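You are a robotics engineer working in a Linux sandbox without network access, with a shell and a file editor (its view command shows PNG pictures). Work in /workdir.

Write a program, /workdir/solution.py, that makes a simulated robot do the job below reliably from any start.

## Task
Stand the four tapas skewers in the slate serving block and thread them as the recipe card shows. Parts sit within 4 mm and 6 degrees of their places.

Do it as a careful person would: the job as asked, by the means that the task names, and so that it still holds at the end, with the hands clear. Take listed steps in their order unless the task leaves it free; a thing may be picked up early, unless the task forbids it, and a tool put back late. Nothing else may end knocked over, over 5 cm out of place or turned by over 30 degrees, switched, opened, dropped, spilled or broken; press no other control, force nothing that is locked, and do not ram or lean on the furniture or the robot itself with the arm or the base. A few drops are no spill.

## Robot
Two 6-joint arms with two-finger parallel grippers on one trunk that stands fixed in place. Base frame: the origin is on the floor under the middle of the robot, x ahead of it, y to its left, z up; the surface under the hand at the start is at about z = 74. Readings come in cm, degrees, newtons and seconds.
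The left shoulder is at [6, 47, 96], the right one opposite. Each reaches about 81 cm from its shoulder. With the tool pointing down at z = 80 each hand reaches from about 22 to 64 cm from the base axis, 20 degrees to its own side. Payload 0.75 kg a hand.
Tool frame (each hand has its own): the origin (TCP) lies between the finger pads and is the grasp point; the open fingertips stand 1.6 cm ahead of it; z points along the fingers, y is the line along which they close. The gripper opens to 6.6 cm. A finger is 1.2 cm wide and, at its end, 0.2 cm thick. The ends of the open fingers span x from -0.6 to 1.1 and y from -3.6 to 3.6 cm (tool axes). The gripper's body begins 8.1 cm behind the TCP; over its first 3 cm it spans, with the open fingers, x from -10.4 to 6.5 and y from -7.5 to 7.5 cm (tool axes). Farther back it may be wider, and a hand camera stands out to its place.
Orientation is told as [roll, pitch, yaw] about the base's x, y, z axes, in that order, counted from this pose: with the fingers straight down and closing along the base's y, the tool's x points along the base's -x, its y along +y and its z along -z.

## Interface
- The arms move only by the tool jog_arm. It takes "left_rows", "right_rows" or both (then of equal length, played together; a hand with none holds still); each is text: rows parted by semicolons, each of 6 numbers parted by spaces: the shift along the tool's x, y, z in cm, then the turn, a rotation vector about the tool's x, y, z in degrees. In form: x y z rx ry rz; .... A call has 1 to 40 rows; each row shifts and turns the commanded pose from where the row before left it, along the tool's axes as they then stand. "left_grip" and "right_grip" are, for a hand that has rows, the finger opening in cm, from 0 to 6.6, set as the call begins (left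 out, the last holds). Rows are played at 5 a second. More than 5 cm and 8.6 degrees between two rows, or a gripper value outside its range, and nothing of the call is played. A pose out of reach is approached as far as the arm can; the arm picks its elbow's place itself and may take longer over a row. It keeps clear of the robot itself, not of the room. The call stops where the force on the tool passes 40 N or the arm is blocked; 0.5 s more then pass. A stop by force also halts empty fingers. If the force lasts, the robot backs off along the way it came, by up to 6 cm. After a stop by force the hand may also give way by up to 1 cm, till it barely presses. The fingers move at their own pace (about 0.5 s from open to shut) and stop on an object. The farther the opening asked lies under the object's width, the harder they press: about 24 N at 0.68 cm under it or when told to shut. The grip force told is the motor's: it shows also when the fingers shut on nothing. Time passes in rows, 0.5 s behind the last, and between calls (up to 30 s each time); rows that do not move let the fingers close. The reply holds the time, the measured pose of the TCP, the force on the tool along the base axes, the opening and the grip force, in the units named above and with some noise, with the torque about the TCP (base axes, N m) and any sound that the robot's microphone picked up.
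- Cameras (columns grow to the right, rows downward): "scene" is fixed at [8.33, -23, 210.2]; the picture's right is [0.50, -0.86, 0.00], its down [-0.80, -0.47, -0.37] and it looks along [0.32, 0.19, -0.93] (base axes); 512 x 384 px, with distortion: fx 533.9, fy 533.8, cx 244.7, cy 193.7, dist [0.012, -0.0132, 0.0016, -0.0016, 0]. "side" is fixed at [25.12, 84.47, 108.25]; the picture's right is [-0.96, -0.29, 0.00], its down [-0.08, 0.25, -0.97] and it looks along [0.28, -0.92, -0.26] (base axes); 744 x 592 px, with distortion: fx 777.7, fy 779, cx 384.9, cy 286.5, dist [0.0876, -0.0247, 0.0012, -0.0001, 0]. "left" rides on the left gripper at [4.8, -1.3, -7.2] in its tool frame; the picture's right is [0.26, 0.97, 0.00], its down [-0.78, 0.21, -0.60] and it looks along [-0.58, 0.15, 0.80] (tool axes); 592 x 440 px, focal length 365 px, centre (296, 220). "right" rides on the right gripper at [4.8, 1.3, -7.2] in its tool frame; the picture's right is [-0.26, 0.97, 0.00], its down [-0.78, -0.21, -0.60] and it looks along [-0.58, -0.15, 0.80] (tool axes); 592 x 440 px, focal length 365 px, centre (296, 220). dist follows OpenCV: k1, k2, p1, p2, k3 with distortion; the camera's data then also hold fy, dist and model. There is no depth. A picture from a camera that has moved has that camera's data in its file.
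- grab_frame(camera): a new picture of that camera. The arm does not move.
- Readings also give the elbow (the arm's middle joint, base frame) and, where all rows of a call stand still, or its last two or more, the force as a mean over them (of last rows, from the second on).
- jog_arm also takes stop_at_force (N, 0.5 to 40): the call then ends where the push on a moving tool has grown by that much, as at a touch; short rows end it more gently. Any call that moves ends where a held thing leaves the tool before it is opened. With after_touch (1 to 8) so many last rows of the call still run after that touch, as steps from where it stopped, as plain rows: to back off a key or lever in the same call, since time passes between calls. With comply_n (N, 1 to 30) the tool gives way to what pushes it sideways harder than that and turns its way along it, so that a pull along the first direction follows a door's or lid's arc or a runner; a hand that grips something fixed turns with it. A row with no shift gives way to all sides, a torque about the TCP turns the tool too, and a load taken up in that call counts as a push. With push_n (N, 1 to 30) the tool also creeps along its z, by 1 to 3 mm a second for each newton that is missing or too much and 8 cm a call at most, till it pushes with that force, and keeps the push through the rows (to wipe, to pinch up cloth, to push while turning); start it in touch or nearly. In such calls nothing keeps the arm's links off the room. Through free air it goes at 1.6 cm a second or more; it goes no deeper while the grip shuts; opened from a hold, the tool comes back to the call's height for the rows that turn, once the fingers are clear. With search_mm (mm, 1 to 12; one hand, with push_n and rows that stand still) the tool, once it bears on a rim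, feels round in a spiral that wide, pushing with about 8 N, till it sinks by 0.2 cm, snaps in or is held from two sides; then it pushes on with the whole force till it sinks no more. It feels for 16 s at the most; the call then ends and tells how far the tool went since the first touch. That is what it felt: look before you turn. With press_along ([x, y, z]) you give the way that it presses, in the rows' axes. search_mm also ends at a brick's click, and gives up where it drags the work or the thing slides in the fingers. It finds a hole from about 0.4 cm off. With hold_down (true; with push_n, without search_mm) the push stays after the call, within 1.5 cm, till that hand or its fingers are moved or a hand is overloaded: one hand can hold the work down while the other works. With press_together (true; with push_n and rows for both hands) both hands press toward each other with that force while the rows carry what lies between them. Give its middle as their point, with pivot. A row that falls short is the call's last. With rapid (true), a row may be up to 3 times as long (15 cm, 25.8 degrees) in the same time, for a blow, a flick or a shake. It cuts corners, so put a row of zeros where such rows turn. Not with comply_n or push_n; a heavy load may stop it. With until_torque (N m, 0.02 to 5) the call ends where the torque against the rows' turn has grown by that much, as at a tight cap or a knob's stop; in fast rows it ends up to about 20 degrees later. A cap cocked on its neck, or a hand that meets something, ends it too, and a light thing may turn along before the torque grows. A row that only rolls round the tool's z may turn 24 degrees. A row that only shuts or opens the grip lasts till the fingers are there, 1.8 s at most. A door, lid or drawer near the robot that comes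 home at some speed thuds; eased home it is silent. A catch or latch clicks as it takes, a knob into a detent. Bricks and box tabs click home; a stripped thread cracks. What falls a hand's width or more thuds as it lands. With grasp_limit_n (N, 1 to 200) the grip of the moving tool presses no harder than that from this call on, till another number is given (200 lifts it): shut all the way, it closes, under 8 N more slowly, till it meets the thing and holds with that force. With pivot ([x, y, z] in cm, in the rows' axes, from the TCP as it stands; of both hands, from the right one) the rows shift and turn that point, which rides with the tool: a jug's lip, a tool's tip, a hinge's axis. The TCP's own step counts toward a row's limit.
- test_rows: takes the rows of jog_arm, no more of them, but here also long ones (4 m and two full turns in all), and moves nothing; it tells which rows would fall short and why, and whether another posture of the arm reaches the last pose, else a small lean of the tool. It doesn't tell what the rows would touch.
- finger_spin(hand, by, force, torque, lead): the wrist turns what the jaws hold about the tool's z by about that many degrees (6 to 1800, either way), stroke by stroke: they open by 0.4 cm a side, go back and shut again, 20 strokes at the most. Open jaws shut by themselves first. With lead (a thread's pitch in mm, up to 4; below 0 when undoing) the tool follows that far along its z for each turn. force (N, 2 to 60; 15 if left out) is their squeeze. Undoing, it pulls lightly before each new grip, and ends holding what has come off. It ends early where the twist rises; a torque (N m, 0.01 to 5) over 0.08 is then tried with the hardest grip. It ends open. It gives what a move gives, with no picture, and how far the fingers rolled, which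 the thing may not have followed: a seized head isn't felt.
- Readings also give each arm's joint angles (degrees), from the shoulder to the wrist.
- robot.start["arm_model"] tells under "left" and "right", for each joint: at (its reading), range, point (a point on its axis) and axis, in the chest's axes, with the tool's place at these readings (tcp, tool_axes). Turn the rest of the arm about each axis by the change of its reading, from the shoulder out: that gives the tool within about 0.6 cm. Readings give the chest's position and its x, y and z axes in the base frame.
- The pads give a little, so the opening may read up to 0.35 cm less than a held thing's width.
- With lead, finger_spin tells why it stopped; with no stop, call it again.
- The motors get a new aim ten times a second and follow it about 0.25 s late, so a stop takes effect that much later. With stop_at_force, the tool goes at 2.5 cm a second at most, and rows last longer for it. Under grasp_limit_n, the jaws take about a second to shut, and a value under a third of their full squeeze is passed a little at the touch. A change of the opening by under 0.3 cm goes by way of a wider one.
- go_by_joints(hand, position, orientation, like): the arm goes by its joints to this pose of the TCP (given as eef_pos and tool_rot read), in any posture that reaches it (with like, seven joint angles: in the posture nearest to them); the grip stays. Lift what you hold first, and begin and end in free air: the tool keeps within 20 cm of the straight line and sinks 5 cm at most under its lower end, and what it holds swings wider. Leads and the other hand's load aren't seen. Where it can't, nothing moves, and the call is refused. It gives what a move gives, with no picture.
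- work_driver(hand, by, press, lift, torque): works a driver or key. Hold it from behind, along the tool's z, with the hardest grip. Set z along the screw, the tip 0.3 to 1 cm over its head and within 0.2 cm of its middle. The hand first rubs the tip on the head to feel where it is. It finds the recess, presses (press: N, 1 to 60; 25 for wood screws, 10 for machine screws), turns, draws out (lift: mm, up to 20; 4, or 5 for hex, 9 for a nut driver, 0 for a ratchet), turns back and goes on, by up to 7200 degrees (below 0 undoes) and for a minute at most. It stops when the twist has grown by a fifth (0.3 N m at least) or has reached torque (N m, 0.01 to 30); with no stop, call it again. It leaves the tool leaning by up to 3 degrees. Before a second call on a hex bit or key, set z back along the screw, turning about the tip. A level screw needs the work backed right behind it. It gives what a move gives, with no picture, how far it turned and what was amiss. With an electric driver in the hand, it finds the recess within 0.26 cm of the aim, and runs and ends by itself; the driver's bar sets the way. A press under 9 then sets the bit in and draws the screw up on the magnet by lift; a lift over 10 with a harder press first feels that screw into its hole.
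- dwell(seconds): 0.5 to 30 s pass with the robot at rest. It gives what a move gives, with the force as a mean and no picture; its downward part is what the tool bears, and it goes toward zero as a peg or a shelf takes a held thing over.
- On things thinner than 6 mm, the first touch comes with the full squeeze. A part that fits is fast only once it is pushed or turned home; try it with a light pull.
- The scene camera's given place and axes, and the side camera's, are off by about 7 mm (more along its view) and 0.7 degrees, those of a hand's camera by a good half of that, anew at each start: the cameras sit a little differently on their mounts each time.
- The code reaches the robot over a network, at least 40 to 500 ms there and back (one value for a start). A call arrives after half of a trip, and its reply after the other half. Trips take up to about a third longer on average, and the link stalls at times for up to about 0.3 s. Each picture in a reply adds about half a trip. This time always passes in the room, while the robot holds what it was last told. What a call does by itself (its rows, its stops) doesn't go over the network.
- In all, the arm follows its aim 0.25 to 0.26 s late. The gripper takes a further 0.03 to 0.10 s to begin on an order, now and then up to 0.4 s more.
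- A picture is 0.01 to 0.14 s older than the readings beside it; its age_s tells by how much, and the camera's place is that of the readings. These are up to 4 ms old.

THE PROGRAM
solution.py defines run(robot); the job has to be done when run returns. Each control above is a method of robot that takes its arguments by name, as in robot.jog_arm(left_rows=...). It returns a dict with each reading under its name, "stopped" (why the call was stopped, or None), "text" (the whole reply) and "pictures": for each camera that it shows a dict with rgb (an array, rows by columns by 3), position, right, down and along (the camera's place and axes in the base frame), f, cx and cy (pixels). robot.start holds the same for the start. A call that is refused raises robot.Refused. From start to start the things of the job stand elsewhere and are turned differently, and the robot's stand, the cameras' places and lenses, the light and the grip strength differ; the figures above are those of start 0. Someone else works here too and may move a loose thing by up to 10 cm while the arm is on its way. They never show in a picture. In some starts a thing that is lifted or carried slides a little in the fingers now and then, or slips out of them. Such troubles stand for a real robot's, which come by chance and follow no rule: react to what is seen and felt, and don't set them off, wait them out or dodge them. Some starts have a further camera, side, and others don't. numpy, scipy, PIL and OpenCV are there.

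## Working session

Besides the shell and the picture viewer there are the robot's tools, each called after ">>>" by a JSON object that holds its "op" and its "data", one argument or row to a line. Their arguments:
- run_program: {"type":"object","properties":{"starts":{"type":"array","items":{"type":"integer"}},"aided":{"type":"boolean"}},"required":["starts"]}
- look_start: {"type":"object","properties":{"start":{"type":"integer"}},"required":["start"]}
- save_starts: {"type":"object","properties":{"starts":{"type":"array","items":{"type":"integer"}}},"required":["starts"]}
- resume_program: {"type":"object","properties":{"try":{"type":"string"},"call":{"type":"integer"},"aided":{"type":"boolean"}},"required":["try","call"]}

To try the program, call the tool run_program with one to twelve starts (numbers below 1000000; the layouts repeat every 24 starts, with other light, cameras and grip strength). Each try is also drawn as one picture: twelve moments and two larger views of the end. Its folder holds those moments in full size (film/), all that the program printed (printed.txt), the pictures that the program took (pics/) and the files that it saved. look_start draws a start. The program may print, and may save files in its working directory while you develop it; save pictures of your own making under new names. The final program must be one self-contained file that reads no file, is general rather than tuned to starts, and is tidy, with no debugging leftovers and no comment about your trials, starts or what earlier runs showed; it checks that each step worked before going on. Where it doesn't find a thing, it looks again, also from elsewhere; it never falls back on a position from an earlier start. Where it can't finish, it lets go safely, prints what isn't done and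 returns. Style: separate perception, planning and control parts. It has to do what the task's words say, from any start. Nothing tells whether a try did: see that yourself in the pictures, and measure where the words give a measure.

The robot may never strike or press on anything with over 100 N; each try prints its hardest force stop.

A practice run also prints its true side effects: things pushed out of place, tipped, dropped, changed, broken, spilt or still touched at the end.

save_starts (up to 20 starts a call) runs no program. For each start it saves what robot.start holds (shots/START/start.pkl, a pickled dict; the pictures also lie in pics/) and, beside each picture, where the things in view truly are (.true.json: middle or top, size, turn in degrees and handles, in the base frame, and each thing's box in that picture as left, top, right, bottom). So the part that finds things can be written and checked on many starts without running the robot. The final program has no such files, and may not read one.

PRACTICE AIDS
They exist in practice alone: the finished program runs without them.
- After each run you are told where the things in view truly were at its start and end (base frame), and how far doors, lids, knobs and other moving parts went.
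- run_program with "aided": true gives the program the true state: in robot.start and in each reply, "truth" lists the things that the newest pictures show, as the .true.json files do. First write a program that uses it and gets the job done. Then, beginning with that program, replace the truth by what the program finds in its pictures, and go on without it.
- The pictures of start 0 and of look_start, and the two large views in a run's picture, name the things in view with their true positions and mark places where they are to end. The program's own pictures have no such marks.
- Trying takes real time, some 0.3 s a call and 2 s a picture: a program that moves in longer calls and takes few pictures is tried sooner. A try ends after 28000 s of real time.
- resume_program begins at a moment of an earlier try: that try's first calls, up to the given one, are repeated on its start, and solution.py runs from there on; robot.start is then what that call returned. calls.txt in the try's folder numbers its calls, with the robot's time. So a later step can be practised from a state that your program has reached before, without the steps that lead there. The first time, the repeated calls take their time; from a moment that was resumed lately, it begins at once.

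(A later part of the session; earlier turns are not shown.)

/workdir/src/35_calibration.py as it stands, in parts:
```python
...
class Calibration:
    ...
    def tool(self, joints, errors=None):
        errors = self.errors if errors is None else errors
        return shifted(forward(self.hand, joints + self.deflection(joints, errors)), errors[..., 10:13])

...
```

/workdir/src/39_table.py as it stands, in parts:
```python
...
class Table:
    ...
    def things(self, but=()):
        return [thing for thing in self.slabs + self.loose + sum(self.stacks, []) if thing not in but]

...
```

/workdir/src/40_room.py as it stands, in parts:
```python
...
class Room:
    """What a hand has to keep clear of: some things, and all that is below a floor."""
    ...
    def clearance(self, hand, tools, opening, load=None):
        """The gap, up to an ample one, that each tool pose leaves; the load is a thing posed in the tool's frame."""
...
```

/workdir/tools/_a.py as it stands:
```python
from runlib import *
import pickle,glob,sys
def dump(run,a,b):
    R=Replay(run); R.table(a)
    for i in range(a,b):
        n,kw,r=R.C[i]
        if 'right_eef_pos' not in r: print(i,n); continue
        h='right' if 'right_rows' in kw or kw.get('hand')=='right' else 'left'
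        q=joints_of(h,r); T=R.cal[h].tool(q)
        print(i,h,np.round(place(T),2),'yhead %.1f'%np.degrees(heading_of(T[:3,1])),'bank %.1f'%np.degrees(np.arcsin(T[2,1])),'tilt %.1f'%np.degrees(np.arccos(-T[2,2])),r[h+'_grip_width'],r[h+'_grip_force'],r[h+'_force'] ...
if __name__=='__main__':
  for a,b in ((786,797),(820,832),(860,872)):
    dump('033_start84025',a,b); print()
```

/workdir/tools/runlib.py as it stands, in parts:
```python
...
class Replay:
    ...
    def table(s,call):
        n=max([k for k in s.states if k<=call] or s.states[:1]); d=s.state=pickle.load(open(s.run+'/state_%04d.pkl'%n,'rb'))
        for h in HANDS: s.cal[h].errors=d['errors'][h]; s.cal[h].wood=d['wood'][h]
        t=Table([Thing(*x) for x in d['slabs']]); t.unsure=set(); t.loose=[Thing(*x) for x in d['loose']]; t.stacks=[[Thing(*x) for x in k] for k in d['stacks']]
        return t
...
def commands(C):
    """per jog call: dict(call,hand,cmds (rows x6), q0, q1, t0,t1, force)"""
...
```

View /workdir/view/a.png

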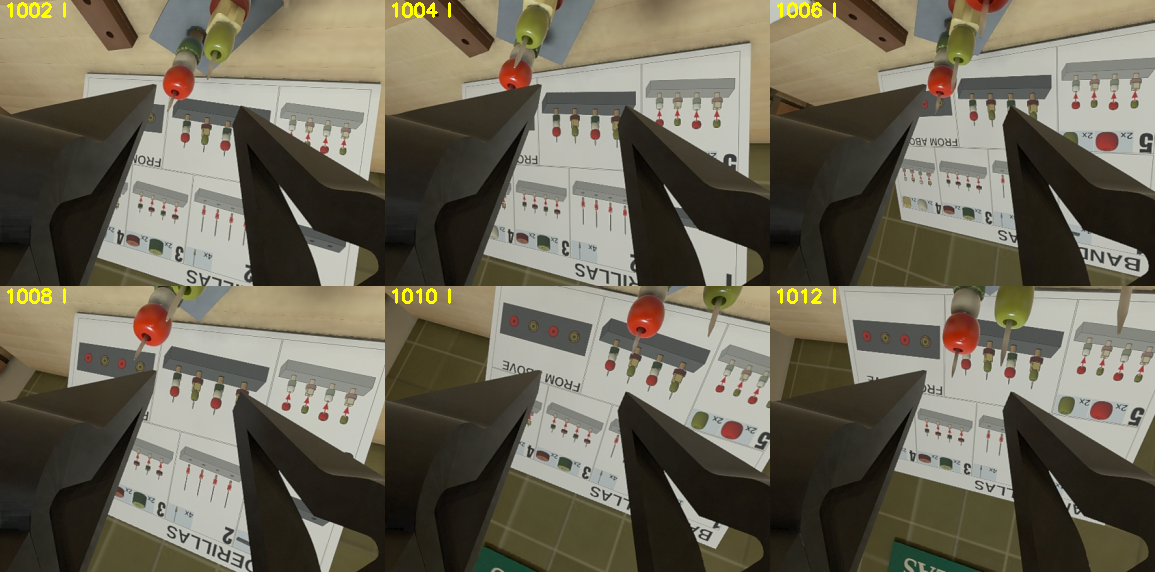

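```bash
cd /workdir && cat > tools/_b.py <<'E'
from _a import *
dump('034_start96015',1005,1018)
R=Replay('034_start96015'); t=R.table(1006)
room=Room(t.things())
for c in commands(R.C):
    if c['call']>=1005:
        h=c['hand']; cal=R.cal[h]
        lag=c['q1']-c['cmds'][-1]
        q=np.concatenate([[c['q0']],c['cmds']+lag])
        fine=np.concatenate([np.linspace(a,b,5) for a,b in zip(q[:-1],q[1:])])
        g=room.clearance(h,cal.tool(fine),c['w'])
        print(c['call'],h,np.round(g[::3],1))
E
./py tools/_b.py
```

```text
1005 left [56.54 10.61 92.54] yhead 49.9 bank 0.2 tilt 40.1 3.59 0.1 [5.4, -4.0, -1.1] [-33.  33. -14. -10.  32.  10.] 
1006 grab_frame
1007 left [61.27  9.59 92.69] yhead 63.2 bank -11.8 tilt 38.7 3.59 0.0 [-4.9, 3.3, -0.3] [-31.  44. -34. -13.  43.  -5.] 
1008 grab_frame
1009 left [57.52  1.74 95.4 ] yhead 70.8 bank -10.3 tilt 46.9 3.59 0.2 [0.0, 1.1, -1.0] [-43.  44. -35.  15.  38. -40.] 
1010 grab_frame
1011 left [57.65  5.75 91.15] yhead 65.2 bank 0.1 tilt 52.3 3.59 0.1 [4.6, -5.5, -1.3] [-42.  39. -16.  40.  22. -53.] 
1012 grab_frame
1013 left [57.64  5.76 91.18] yhead 65.2 bank 0.1 tilt 52.3 3.59 0.0 [3.6, -3.2, -2.6] [-42.  39. -16.  40.  22. -53.] 
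1014 left [57.62  5.77 91.2 ] yhead 65.3 bank -0.0 tilt 52.3 4.62 0.0 [3.8, -3.9, -2.2] [-42.  39. -16.  40.  22. -53.] 
1015 left [57.73  6.02 95.06] yhead 65.8 bank 0.1 tilt 52.4 4.62 0.1 [1.1, -1.1, -2.6] [-41.  36. -18.  32.  26. -45.] 
1016 left [57.69  6.02 94.56] yhead 65.9 bank 0.1 tilt 51.9 4.62 0.0 [0.4, -0.3, 1.0] [-41.  37. -18.  32.  26. -45.] 
1017 left [ 24.68  42.18 103.85] yhead 90.5 bank 0.3 tilt 0.5 4.62 0.1 [2.0, -1.3, 0.8] [-14. -31.  33.  -4.  90. -16.] 
1005 left [2.5 2.5 2.5 2.5 2.5 2.5 2.5 2.5 2.5 2.5 2.5 2.5 2.5 2.5 2.5 2.5 2.5]
1007 left [2.5 2.5 2.5 2.5 2.5 2.5 2.5 2.5 2.5 2.5 2.5 2.5 2.5 2.5 2.5]
1009 left [2.5 2.5 2.5 2.5 2.5 2.5 2.5 2.5 2.5 2.5 2.5 2.5 2.5 2.5 2.5 2.5 2.5 2.5 2.5 2.5]
1011 left [2.5 2.5 2.5 2.5 2.5 2.5 2.5 2.5 2.5 2.5 2.5 2.5 2.5 2.5 2.5 2.5 2.5]
1013 left [2.5 2.5 2.5 2.5 2.5]
1014 left [2.5 2.5 2.5 2.5 2.5 2.5 2.5]
1015 left [2.5 2.5 2.5 2.5 2.5 2.5 2.5]
1017 left [2.5 2.5 2.5 2.5 2.5 2.5 2.5 2.5 2.5 2.5 2.5 2.5 2.5 2.5 2.5 2.5 2.5 2.5 2.5 2.5 2.5 2.5 2.5 2.5 2.5 2.5 2.5 2.5 2.5 2.5 2.5 2.5 2.5 2.5 2.5 2.5 2.5]
```

```bash
cd /workdir && cat src/20_models.py | sed -n 60,162p; grep -n "def best_views" -A16 src/38_finding.py; grep -n "def fit_slab" -A22 src/*.py; cat runs/034_start96015/printed.txt | head -20
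```

```text
    """

    def __init__(self, name, parts, marks=(), spacing=0.12, creased=False):
        self.name, self.spacing = name, spacing
        self.parts = [Convex(corners) for corners in parts]
        self.corners = np.concatenate(parts)
        self.half = np.abs(self.corners).max(0)
        self.extent = np.linalg.norm(self.corners, axis=1).max()
        lines = [mesh_edges(corners) for corners in parts]
        lines += [(loop, np.roll(loop, -1, 0)) + (np.tile(normal, (len(loop), 1)),) * 2 for loop, normal in marks]
        starts, ends, first, second = (np.concatenate(column) for column in zip(*lines))
        source = np.repeat(np.arange(len(lines)), [len(line[0]) for line in lines])
        self.points, owner = spread(starts, ends, spacing)
        self.tangents, self.first, self.second = unit(ends - starts)[owner], first[owner], second[owner]
        self.part = source[owner]
        self.marked = self.part >= len(parts)
        self.sharp = self.marked | (creased & (self.part == 0) & (np.sum(self.first * self.second, 1) < 0.7))
        self.skin = self.points[np.unique(np.round(self.points / 0.7), axis=0, return_index=True)[1]]
        self.beads = np.array([[0.0, 0.0, 0.0, self.extent]] if len(parts) == 1 else
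                              [[0.0, 0.0, height, 0.7] for height in np.arange(PEG_END + 0.5, SKEWER_TIP)])


def bored(name, corners, rim):
    """A piece of food with a bore along its z axis."""
    top = corners[:, 2].max()
    return Shape(name, [corners], [(rim + top * UP, UP), (rim[::-1] - top * UP, -UP)])


def barrel(name, *profile):
    """A round piece, given by radii and heights from its middle to either end."""
    return bored(name, turned(sorted({(radius, side * height) for radius, height in profile for side in (-1, 1)})), ring(BORE))


def slab(name, length, width, height, marks=()):
    corners = box_corners((-length / 2, length / 2), (-width / 2, width / 2), (0.0, height))
    return Shape(name, [corners], marks, spacing=0.4, creased=True)


COLLAR = turned([(0.64, -0.96), (0.69, -0.91), (0.69, 0.91), (0.64, 0.96)])
PEG = turned([(0.31, PEG_END), (0.405, PEG_END + 0.15), (0.405, -0.96)], 16)
SHAPES = {shape.name: shape for shape in (
    barrel("chorizo", (1.5, 0.53), (1.42, 0.65)),
    barrel("gherkin", (1.2, 0.78), (1.11, 0.9)),
    barrel("onion", (1.1, 0.0), (1.075, 0.33), (1.005, 0.62), (0.895, 0.83), (0.715, 0.95)),
    barrel("tomato", (1.4, 0.0), (1.35, 0.42), (1.25, 0.78), (1.1, 1.04), (0.89, 1.2)),
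    barrel("olive", (1.0, 0.0), (0.985, 0.42), (0.925, 0.78), (0.845, 1.04), (0.67, 1.2)),
    bored("manchego", np.concatenate([square(half, side * height, half - 0.735) for side in (-1, 1)
                                      for half, height in ((1.035, 0.89), (0.945, 1.0))]), square(BORE, 0.0, 0.08)),
    Shape("skewer", [COLLAR, PEG, turned([(0.15, COLLAR_TOP), (0.15, SKEWER_TIP - 0.7), (0.02, SKEWER_TIP)], 16)]),
    Shape("handle", [COLLAR, PEG]),
    slab("block", 26.0, 8.0, 3.4, [(ring(0.77, 3.4) + [along, 0.0, 0.0], UP) for along in BLOCK_HOLES]),
    slab("rack", 16.8, 4.0, 2.3),
    slab("board", 19.0, 14.0, 1.2),
    Shape("card", [box_corners((0.0, 0.3), (-21.0, 21.0), (0.0, 29.7)) @ about(1, np.radians(30)).T],
          spacing=0.7, creased=True))}


class Thing:
    """Something on the table or in a hand, where it is believed to be."""

    def __init__(self, name, pose):
        self.name, self.shape, self.pose = name, SHAPES[name], pose
        self.put_aside, self.failed_picks = False, []

    def bodies(self):
        return [(part, self.pose) for part in self.shape.parts]


# The finger on the tool's +y side, with y counted from its pad at the tip.
FINGER = np.array([[0.8, 0.0, 1.66], [-0.17, 0.0, 1.66], [0.8, 0.22, 1.66], [-0.17, 0.22, 1.66],
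                   [1.9, 0.55, -4.0], [-2.2, 0.55, -4.0], [1.9, 2.62, -4.0], [-2.2, 2.62, -4.0]])
FINGER_ROOT = np.concatenate([box_corners((-2.45, 2.45), (0.8, 2.6), (-8.1, -4.25)),
                              box_corners((-2.1, 2.1), (3.0,), (-8.1, -4.4))])
# Stretches of the finger's outline as its hand's camera sees it, and the way that is outward there.
FINGER_OUTLINE = (((0.603, -0.002, 1.658), (0.023, -0.006, 1.652), (0.0, -1.0, 1.0), 8),
                  ((-0.252, 0.014, 1.424), (-1.992, 0.495, -3.435), (0.0, -1.0, 0.0), 30),
                  ((0.845, 0.315, 1.427), (1.371, 1.407, -1.136), (1.0, 0.0, 0.3), 24))
FINGER_BODIES = (Convex(FINGER), Convex(FINGER_ROOT))
# The fingers' rail, the hand camera, the bracket opposite it and the wrist.
PALM = (Convex(box_corners((-3.0, 3.0), (-7.6, 7.6), (-10.7, -7.8))),
        Convex([(x, y, z) for x, z in ((3.0, -8.5), (5.4, -6.8), (6.5, -8.1), (5.2, -9.2)) for y in (-2.4, 2.4)]),
        Convex(np.concatenate([box_corners((-10.5, -3.0), (-2.8, 2.8), (-13.5, -9.3)),
                               box_corners((-12.2,), (-2.8, 2.8), (-13.5, -11.0))])),
        Convex(box_corners((-4.5, 4.5), (-5.0, 5.0), (-23.0, -10.0))))
LIMB = Convex(box_corners((-4.0, 34.0), (-5.0, 5.0), (-5.0, 5.0)))
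# The robot's own stand, with the margin that the robot keeps from it.
PEDESTAL = Convex(box_corners((-30.0, 19.3), (-80.0, 80.0), (0.0, 85.3)))
WIDEST = 6.6


def finger_frames(opening):
    """Where each finger is in the tool's frame; the second is the first one's mirror image."""
    return [frame((0.0, side * opening / 2, 0.0), np.diag([1.0, side, 1.0])) for side in (1.0, -1.0)]


def finger_bodies(tool, opening):
    return [(body, tool @ finger) for finger in finger_frames(opening) for body in FINGER_BODIES]


def arm_bodies(hand, joints, opening):
    elbow, _, fore, tool = linkage(hand, joints)
    upper = frame(SHOULDER[hand], turn_between(fore[:, 0], unit(elbow - SHOULDER[hand])) @ fore)
    return [(LIMB, upper), (LIMB, frame(elbow, fore))] + [(body, tool) for body in PALM] + finger_bodies(tool, opening)
89:def best_views(views, thing, bodies, count=4):
90-    """The views that show most of a thing and from nearest, taken from places apart."""
91-    points = carry(thing.pose, thing.shape.skin[::len(thing.shape.skin) // 24 + 1])
92-    merits = np.array([view.shows(points, bodies, -0.2).mean() for view in views])
93-    merits = (merits > 0.15) * merits**2 * [min(view.scale(points.mean(0)), 25.0) for view in views]
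94-    sights, chosen = unit([place(view.pose) - points.mean(0) for view in views]), []
95-    while len(chosen) < count and merits.max() > 0.0:
96-        chosen.append(merits.argmax())
97-        merits *= np.minimum(1.0, 0.4 + 1.5 * np.linalg.norm(sights - sights[chosen[-1]], axis=1))
98-        merits[chosen] = 0.0
99-    return [views[index] for index in chosen]
100-
101-
102-def covered(spots, things, names, margin):
103-    """Whether spots lie within a margin of things of some kinds, seen from above; all behind the card counts."""
104-    within = np.zeros(spots.shape[:-1], bool)
105-    for thing in (thing for thing in things if thing.name in names):
src/38_finding.py:247:def fit_slab(slab, views, bodies):
src/38_finding.py-248-    return fit(slab, best_views(views, slab, bodies, 6), leeway(0.0, 4.0, 1.5, 0.0), 2.0, bodies,
src/38_finding.py-249-               reaches=(1.0, 0.5, 0.25, 0.1))
src/38_finding.py-250-
src/38_finding.py-251-
src/38_finding.py-252-def find_card(views):
src/38_finding.py-253-    """The card, at that one of its likely places where its whole outline and its colour fit best."""
src/38_finding.py-254-    fits = [fit_slab(Thing("card", pose), views, ()) for pose in slab_guesses(views, "card", 6)]
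src/38_finding.py-255-    return Thing("card", max(fits, key=lambda found: found.edges * found.colour).pose)
src/38_finding.py-256-
src/38_finding.py-257-
src/38_finding.py-258-def thin_lines(view, bodies):
src/38_finding.py-259-    """The sight lines to both ends of each thin line that a view shows beside some bodies."""
src/38_finding.py-260-    ground = cv2.medianBlur(view.rgb, 11).astype(np.float32)
src/38_finding.py-261-    standing_out = np.linalg.norm((view.rgb - ground) @ OPPONENTS, axis=-1) > 0.15 * (0.5 * ground.max(-1) + 15.0)
src/38_finding.py-262-    ends = cv2.HoughLinesP(np.uint8(standing_out), 1.0, np.radians(1.0), 20, minLineLength=25, maxLineGap=3)
src/38_finding.py-263-    ends = np.reshape([] if ends is None else ends, (-1, 2, 2))
src/38_finding.py-264-    rays = unit(np.dstack([(ends - view.centre) / view.focal, np.ones(ends.shape[:2])])) @ axes(view.pose).T
src/38_finding.py-265-    far = place(view.pose) + 90.0 * np.linspace(rays[:, 0], rays[:, 1], 16, axis=1)
src/38_finding.py-266-    return rays[np.mean(view.shows(far, bodies, 0.3) * view.thin_line(view.project(far)), 1) > 0.4]
src/38_finding.py-267-
src/38_finding.py-268-
src/38_finding.py-269-def triangulate(eye, rays, other_eye, other_rays):
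TEST: cubes are put on 8 degrees askew
The skewer did not go straight into place; trying again.
The skewer did not go straight into place; trying again.
Hole 1: done.
Hole 2: done.
Hole 3: done.
Hole 4: done.
```

```bash
cd /workdir && cat src/30_views.py src/35_calibration.py
```

```text
# =============================================================================
# Perception: pictures, colours and edges
# =============================================================================

# Each colour is a stroke in the plane of log(red / green) and log(green / blue), counted from the
# table's wood: its two ends, its width, and the range of log brightness.
COLOURS = {"wood": ((-0.04, -0.05), (0.05, 0.1), 0.04, (-1.4, 0.5)),
           "block": ((-0.22, -0.37), (-0.04, -0.14), 0.06, (-1.8, 0.05)),
           "rack": ((0.15, -0.2), (0.35, 0.0), 0.08, (-2.0, -0.45)),
           "board": ((-0.2, -0.3), (-0.1, -0.15), 0.06, (-0.3, 0.9)),
           "card": ((-0.2, -0.3), (-0.08, -0.15), 0.06, (-0.2, 0.9)),
           "skewer": ((0.0, 0.0), (0.12, 0.2), 0.08, (-1.4, 0.6)),
           "onion": ((-0.2, -0.3), (-0.06, -0.06), 0.05, (-1.0, 0.9)),
           "manchego": ((-0.11, 0.05), (0.04, 0.45), 0.05, (-1.2, 0.8)),
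           "olive": ((-0.2, 0.25), (-0.13, 0.8), 0.06, (-1.7, 0.5)),
           "gherkin": ((-0.22, 0.05), (-0.36, 0.45), 0.07, (-2.2, 0.6)),
           "chorizo": ((0.4, -0.22), (0.9, 0.05), 0.12, (-2.6, -0.1)),
           "tomato": ((0.95, -0.05), (1.35, 0.5), 0.14, (-2.6, -0.1))}
TONES = np.array([[0.0, 1.0, 0.0], [1.0, -1.0, 1.0], [0.0, 0.0, -1.0]], np.float32)
OPPONENTS = np.array([[0.35, 1.0, 0.7], [0.5, -1.0, 0.7], [0.15, 0.0, -1.4]], np.float32)


def tones(rgb):
    """Log brightness, log(red / green) and log(green / blue)."""
    return np.log(np.asarray(rgb, np.float32) + 6.0) @ TONES


def likeness(tone, name):
    """From 0 to 1: how well tones, counted from the wood's, fit a thing's colour."""
    start, end, width, (darkest, brightest) = COLOURS[name]
    stroke = np.subtract(end, start, dtype=np.float32)
    hue = tone[..., 1:] - np.float32(start)
    hue = hue - np.clip(hue @ stroke / (stroke @ stroke), 0.0, 1.0)[..., None] * stroke
    light = tone[..., 0] - np.clip(tone[..., 0], darkest, brightest)
    return np.exp(-0.5 * (np.sum(hue * hue, -1) / width**2 + (light / 0.15) ** 2))


def commonest(tone):
    """The tone that most of the given ones gather round."""
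    centre = np.median(tone, axis=0)
    for width in (0.15, 0.1, 0.07, 0.05):
        distance = np.linalg.norm(tone[:, 1:] - centre[1:], axis=1)
        centre = np.median(tone[distance <= max(width, np.percentile(distance, 10))], axis=0)
    return centre


def camera_pose(picture):
    left, _, right = np.linalg.svd(np.column_stack([picture["right"], picture["down"], picture["along"]]))
    return frame(picture["position"], left @ right)


class View:
    """One picture, with its lens, the camera's pose and the bodies of the robot that are in the way."""

    def __init__(self, picture):
        self.rgb = cv2.GaussianBlur(np.ascontiguousarray(picture["rgb"]), (0, 0), 0.6)
        self.size = np.array(self.rgb.shape[1::-1])
        self.focal = np.array([picture["f"], picture.get("fy", picture["f"])])
        self.centre = np.array([picture["cx"], picture["cy"]]) - 0.5
        self.radial = picture.get("dist", (0.0, 0.0))[:2]
        self.pose = camera_pose(picture)
        self.wood = np.zeros(3, np.float32)
        self.screens = []
        self.joints = self.tool = self.opening = None

    def pixels(self, local):
        """Pixels of points in the camera's frame."""
        flat = np.clip(local[..., :2] / np.maximum(local[..., 2:], 1e-3), -3.0, 3.0)
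        away = np.minimum(np.sum(flat * flat, -1, keepdims=True), 1.0)
        pixels = flat * (1.0 + self.radial[0] * away + self.radial[1] * away**2) * self.focal + self.centre
        return np.where(local[..., 2:] > 1.0, pixels, -1000.0)

    def project(self, points):
        return self.pixels((points - place(self.pose)) @ axes(self.pose))

    def scale(self, point):
        """Pixels to the centimetre at a point."""
        return self.focal[0] / max(2.0, (point - place(self.pose)) @ self.pose[:3, 2])

    def within(self, pixels, border=3.0):
        return np.all((pixels > border) & (pixels < self.size - 1 - border), -1)

    def shows(self, points, bodies=(), margin=0.15):
        """Whether points are in the picture, with neither the robot nor the given bodies before them."""
        seen = self.within(self.project(points))
        for group, beyond in ((self.screens, abs(margin)), (bodies, margin)):
            for body, pose in group:
                if seen.any():
                    local = (np.vstack([place(self.pose), points[seen]]) - place(pose)) @ axes(pose)
                    seen[seen] = ~body.cuts(local[0], local[1:], beyond)
        return seen

    def sample(self, pixels, image=None):
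        """The colours (or another image's values) at any array of pixels."""
        image = self.rgb if image is None else image
        count = pixels[..., 0].size
        grid = np.zeros((count // 1024 + 1, 1024, 2), np.float32)
        grid.reshape(-1, 2)[:count] = pixels.reshape(-1, 2)
        values = cv2.remap(image, grid, None, cv2.INTER_LINEAR, borderMode=cv2.BORDER_REPLICATE)
        values = values.reshape((-1,) + image.shape[2:])[:count]
        return values.reshape(pixels.shape[:-1] + image.shape[2:]).astype(np.float32)

    def tone(self, pixels):
        return tones(self.sample(pixels)) - self.wood

    def contrast(self, pixels, normals):
        """The strength of an edge at each pixel, across the given normals."""
        ahead, behind = self.sample(pixels + 1.2 * normals), self.sample(pixels - 1.2 * normals)
        return np.linalg.norm((ahead - behind) @ OPPONENTS, axis=-1) / (0.25 * (ahead + behind).max(-1) + 15.0)

    def thin_line(self, pixels):
        """From 0 to 1 for rows of pixels: whether a line a few pixels wide runs along the row by each."""
        along = unit(pixels[..., -1:, :] - pixels[..., :1, :])[..., None, :]
        across = pixels[..., None, :] + np.arange(-6.0, 6.1)[:, None] * along[..., ::-1] * [1.0, -1.0]
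        profile = sum(self.sample(across + step * along) for step in (-1.5, 0.0, 1.5)) / 3.0
        left, middle, right = profile[..., :-8, :], profile[..., 4:-4, :], profile[..., 8:, :]
        ridge, slope = (np.linalg.norm(change @ OPPONENTS, axis=-1) for change in (middle - (left + right) / 2, left - right))
        strength = (ridge - slope) / (0.25 * (left + right).max(-1) + 15.0)
        return np.clip(strength.max(-1) / 0.25 - 0.3, 0.0, 1.0)

    def find_edges(self, pixels, normals, reach):
        """The offset of the clearest edge near each pixel along its normal, and that edge's strength."""
        step = 0.5 if reach <= 6 else 1.0
        offsets = np.arange(-reach - 3 * step, reach + 3.1 * step, step)
        across = pixels[:, None] + offsets[:, None] * normals[:, None]
        along = (normals[:, ::-1] * [1.0, -1.0])[:, None]
        profile = sum(self.sample(across + side * along) for side in (-1.5, 0.0, 1.5)) / 3.0
        change = (profile[:, 4:] + profile[:, 3:-1] - profile[:, 1:-3] - profile[:, :-4]) @ OPPONENTS
        slope = np.linalg.norm(change, axis=-1) * 0.4 / step
        strength = slope / (0.5 * profile[:, 2:-2].max(-1) + 15.0)
        offsets = offsets[3:-3]
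        peaks = (slope[:, 1:-1] >= slope[:, :-2]) & (slope[:, 1:-1] > slope[:, 2:])
        merit = peaks * np.sqrt(strength[:, 1:-1]) * np.exp(-0.7 * (offsets / reach) ** 2)
        rows, best = np.arange(len(pixels)), merit.argmax(1)
        before, top, after = (slope[rows, best + k] for k in range(3))
        fraction = np.clip(0.5 * (before - after) / np.minimum(before - 2 * top + after, -1e-6), -0.5, 0.5)
        return offsets[best] + step * fraction, strength[rows, best + 1] * peaks[rows, best]


Outline = namedtuple("Outline", "points pixels normals zooms outer marked")
Sighting = namedtuple("Sighting", "points pixels normals weights")
FAINTEST_EDGE = 0.06


def outline(shape, pose, view, bodies=()):
    """Points of a thing (in its own frame) that should show as edges, with their pixels and normals.

    The zoom of a point tells how much nearer to the camera it is than the thing's origin.
    """
    seen_from = inverse(view.pose) @ pose
    eye = place(inverse(seen_from))
    sight = unit(eye - shape.points)
    first, second = np.sum(shape.first * sight, 1), np.sum(shape.second * sight, 1)
    outer = (first > 0) != (second > 0)
    index = np.flatnonzero(outer | (shape.sharp & (np.minimum(first, second) > 0.17)))
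    pixels = view.pixels(carry(seen_from, shape.points[index]))
    inside = view.within(pixels)
    index, pixels = index[inside], pixels[inside]
    if len(index):
        cells = np.floor(pixels / max(2.0, shape.spacing * view.scale(place(pose))))
        index = index[np.unique(cells @ [1.0, 1000.0], return_index=True)[1]]
        index = index[view.shows(carry(pose, shape.points[index]), bodies, 0.07)]
    for number, part in enumerate(shape.parts if len(shape.parts) > 1 else ()):
        index = index[(shape.part[index] == number) | ~part.cuts(eye, shape.points[index], 0.04)]
    across = np.cross(shape.tangents[index], sight[index])
    outward = shape.first[index] * np.abs(second[index, None]) + shape.second[index] * np.abs(first[index, None])
    across = np.where(outer[index, None], outward, across)
    local = carry(seen_from, shape.points[index])
    return Outline(shape.points[index], view.pixels(local), unit(across @ axes(seen_from)[:2].T),
                   np.clip(seen_from[2, 3] / local[:, 2:], 1.0, 4.0), outer[index], shape.marked[index])


def sight_edges(view, lines, reach, shift=(0.0, 0.0)):
    """Where the edges of an outline are found in the picture."""
    pixels = lines.pixels + shift
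    offsets, strength = view.find_edges(pixels, lines.normals * lines.zooms, reach)
    weights = np.clip((strength - FAINTEST_EDGE) / (2 * FAINTEST_EDGE), 0.0, 1.0)
    return Sighting(lines.points, pixels + offsets[:, None] * lines.normals * lines.zooms,
                    lines.normals / lines.zooms, weights)


def misses(view, seen_from, sighting):
    """Pixels by which a thing, posed so in the camera's frame, misses its sighted edges."""
    return np.sum((view.pixels(carry(seen_from, sighting.points)) - sighting.pixels) * sighting.normals, -1)


def settle(residuals, start, spread, weights, softness, rounds=3):
    """Robust least squares about a start that is known to within the given spreads.

    The function for the residuals takes a stack of parameter vectors.
    """
    values, steps = np.array(start, float), 1e-4 * np.eye(len(start))
    for _ in range(rounds):
        probes = residuals(np.vstack([values, values + steps]))
        slopes = (probes[1:] - probes[0]) / 1e-4
        trust = weights / (1.0 + (probes[0] / softness) ** 2) / softness**2
        normal = (slopes * trust) @ slopes.T + np.diag(1.0 / spread**2)
        values -= np.linalg.solve(normal, slopes @ (trust * probes[0]) + values / spread**2)
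    return values


# =============================================================================
# Perception: where the tools and their cameras truly are
# =============================================================================

class Calibration:
    """How an arm's readings relate to the true poses of its tool and its camera.

    The errors are six joint offsets, the give of four joints under the arm's weight, a shift of the
    shoulder, and a turn and a shift of the camera on its mount.
    """

    SPREAD = np.concatenate([np.radians([0.8] * 3 + [2.5] * 3 + [0.6] * 4), [0.3] * 3,
                             np.radians([0.35] * 3), [0.25, 0.25, 0.7]])
    MOUNT = slice(13, 19)

    def __init__(self, hand, nominal_mount, lens):
        self.hand, self.nominal_mount, self.lens = hand, nominal_mount, lens
        self.errors = np.zeros(len(self.SPREAD))
        self.wood = np.zeros(3, np.float32)

    def deflection(self, joints, errors):
        give = np.zeros(errors.shape[:-1] + (6,))
        give[..., 1:5] = errors[..., 6:10]
        return errors[..., :6] + give * gravity_load(self.hand, joints)

    def tool(self, joints, errors=None):
        errors = self.errors if errors is None else errors
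        return shifted(forward(self.hand, joints + self.deflection(joints, errors)), errors[..., 10:13])

    def mount(self, errors=None):
        return self.nominal_mount @ nudge((self.errors if errors is None else errors)[..., self.MOUNT])

    def joints_for(self, tool):
        """The joint readings at which the tool truly has a pose."""
        true = backward(self.hand, shifted(tool, -self.errors[10:13]))
        return true - self.deflection(true - self.errors[:6], self.errors)

    def span(self, tool):
        """How far the wrist is from the shoulder at a tool pose."""
        return np.linalg.norm(wrist_offset(self.hand, shifted(tool, -self.errors[10:13])), axis=-1)

    def view(self, picture, joints, opening):
        view = View(picture)
        view.joints, view.opening = joints, opening
        return self.situate(view)

    def situate(self, view):
        """Puts a view of this hand's camera where it truly was."""
        view.tool, view.wood = self.tool(view.joints), self.wood
        view.pose, view.screens = view.tool @ self.mount(), finger_bodies(view.tool, view.opening)
        return view


def table_tone(views):
    """The tone of the table's wood in one camera's views."""
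    spots = np.stack(np.meshgrid(np.arange(24.0, 70.0), np.arange(-45.0, 45.0), [TABLE]), -1).reshape(-1, 3)
    return commonest(np.concatenate([tones(view.sample(view.project(spots[view.shows(spots, margin=0.8)])))
                                     for view in views]))


def sight_fingers(calibration, views):
    """Finds the fingers' outline, which stays put while the table moves behind it, and fits the mount to it."""
    view = views[0]
    steady = np.percentile([other.rgb[..., 0] for other in views], 75, axis=0).astype(np.float32)
    stretches = [(np.linspace(start, end, count), np.tile(np.subtract(end, start), (count, 1)),
                  np.tile(outward, (count, 1))) for start, end, outward, count in FINGER_OUTLINE]
    points, tangents, outward = (np.concatenate(column) for column in zip(*stretches))
    fingers = finger_frames(view.opening)
    points = np.concatenate([carry(finger, points) for finger in fingers])
    tangents, outward = (np.concatenate([ways @ axes(finger) for finger in fingers]) for ways in (tangents, outward))
    errors, sighting = np.zeros(6), None
    for reach in (45, 25, 10, 5, 3):
        seen_from = inverse(calibration.nominal_mount @ nudge(errors))
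        local = carry(seen_from, points)
        across = np.cross(tangents @ axes(seen_from).T, local)
        normals = unit(across[:, :2] * np.sign(np.sum(across * (outward @ axes(seen_from).T), 1))[:, None])
        offsets = np.arange(-reach - 2.0, reach + 2.1, 0.25)
        pixels = view.pixels(local)[:, None] + offsets[:, None] * normals[:, None]
        profile = view.sample(pixels, steady)
        rise = (profile[:, 8:] - profile[:, :-8]) * (profile[:, :-8] < 0.6 * np.median(steady[:120]))
        rise = cv2.GaussianBlur(rise * view.within(pixels[:, 4:-4]), (9, 1), 2.0)
        found = pixels[np.arange(len(points)), rise.argmax(1) + 4]
        sighting = Sighting(points, found, normals, 1.0 * (rise.max(1) > 12.0))
        errors = settle(lambda trial: misses(view, inverse(calibration.nominal_mount @ nudge(trial)), sighting),
                        errors, Calibration.SPREAD[Calibration.MOUNT], 0.2 * sighting.weights, max(0.5, reach / 6), 6)
    calibration.errors[Calibration.MOUNT] = errors
    return sighting


def flat_nudge(values):
    """The frame for a shift along the table and a turn about the vertical."""
    return frame(values * [1.0, 1.0, 0.0], about(2, values[..., 2]))


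def adjust(calibrations, block, views, fingers, sightings, softness):
    """Fits the arms' errors and the block's pose to the sightings of the block and of the fingers."""
    count, origin = len(Calibration.SPREAD), block.pose

    def residuals(trial):
        pose, rows = origin @ flat_nudge(trial[:, :3]), []
        for number, hand in enumerate(HANDS):
            errors = trial[:, 3 + number * count:][:, :count]
            mount = calibrations[hand].mount(errors)
            rows.append(misses(views[hand][0], inverse(mount), fingers[hand]))
            for view, sighting in sightings[hand]:
                camera = calibrations[hand].tool(view.joints, errors) @ mount
                rows.append(misses(view, inverse(camera) @ pose, sighting))
        return np.concatenate(rows, -1)

    weights = np.concatenate([part for hand in HANDS for part in
                              [3.0 * fingers[hand].weights] + [sighting.weights for _, sighting in sightings[hand]]])
    start = np.concatenate([np.zeros(3)] + [calibrations[hand].errors for hand in HANDS])
    spread = np.concatenate([[3.0, 3.0, 0.1], Calibration.SPREAD, Calibration.SPREAD])
    values = settle(residuals, start, spread, 0.1 * weights, softness, 5)
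    block.pose = origin @ flat_nudge(values[:3])
    for number, hand in enumerate(HANDS):
        calibrations[hand].errors = values[3 + number * count:][:count]
        for view in views[hand]:
            calibrations[hand].situate(view)


def calibrate(calibrations, block, views):
    """Finds the block in both arms' views and calibrates them on it. Returns whether most of its edges fit."""
    fingers = {}
    for hand in HANDS:
        calibrations[hand].errors[:] = 0.0
        calibrations[hand].wood = table_tone(views[hand])
        fingers[hand] = sight_fingers(calibrations[hand], views[hand])
        for view in views[hand]:
            calibrations[hand].situate(view)
    block.pose = slab_guesses(views["left"] + views["right"], "block", 1)[0]
    for search, reach in ((70, 12), (30, 8), (0, 6), (0, 3), (0, 2)):
        sightings = {hand: [] for hand in HANDS}
        for hand, view in ((hand, view) for hand in HANDS for view in views[hand]):
            lines = outline(block.shape, block.pose, view)
            if len(lines.points) > 30:
                shift = best_shift(view, block, lines, search) if search else (0.0, 0.0)
                sightings[hand].append((view, sight_edges(view, lines, reach, shift)))
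        adjust(calibrations, block, views, fingers, sightings, reach / 4)
    return all(np.median([agreement(block, view) for view in views[hand]]) > 0.7 for hand in HANDS)
```

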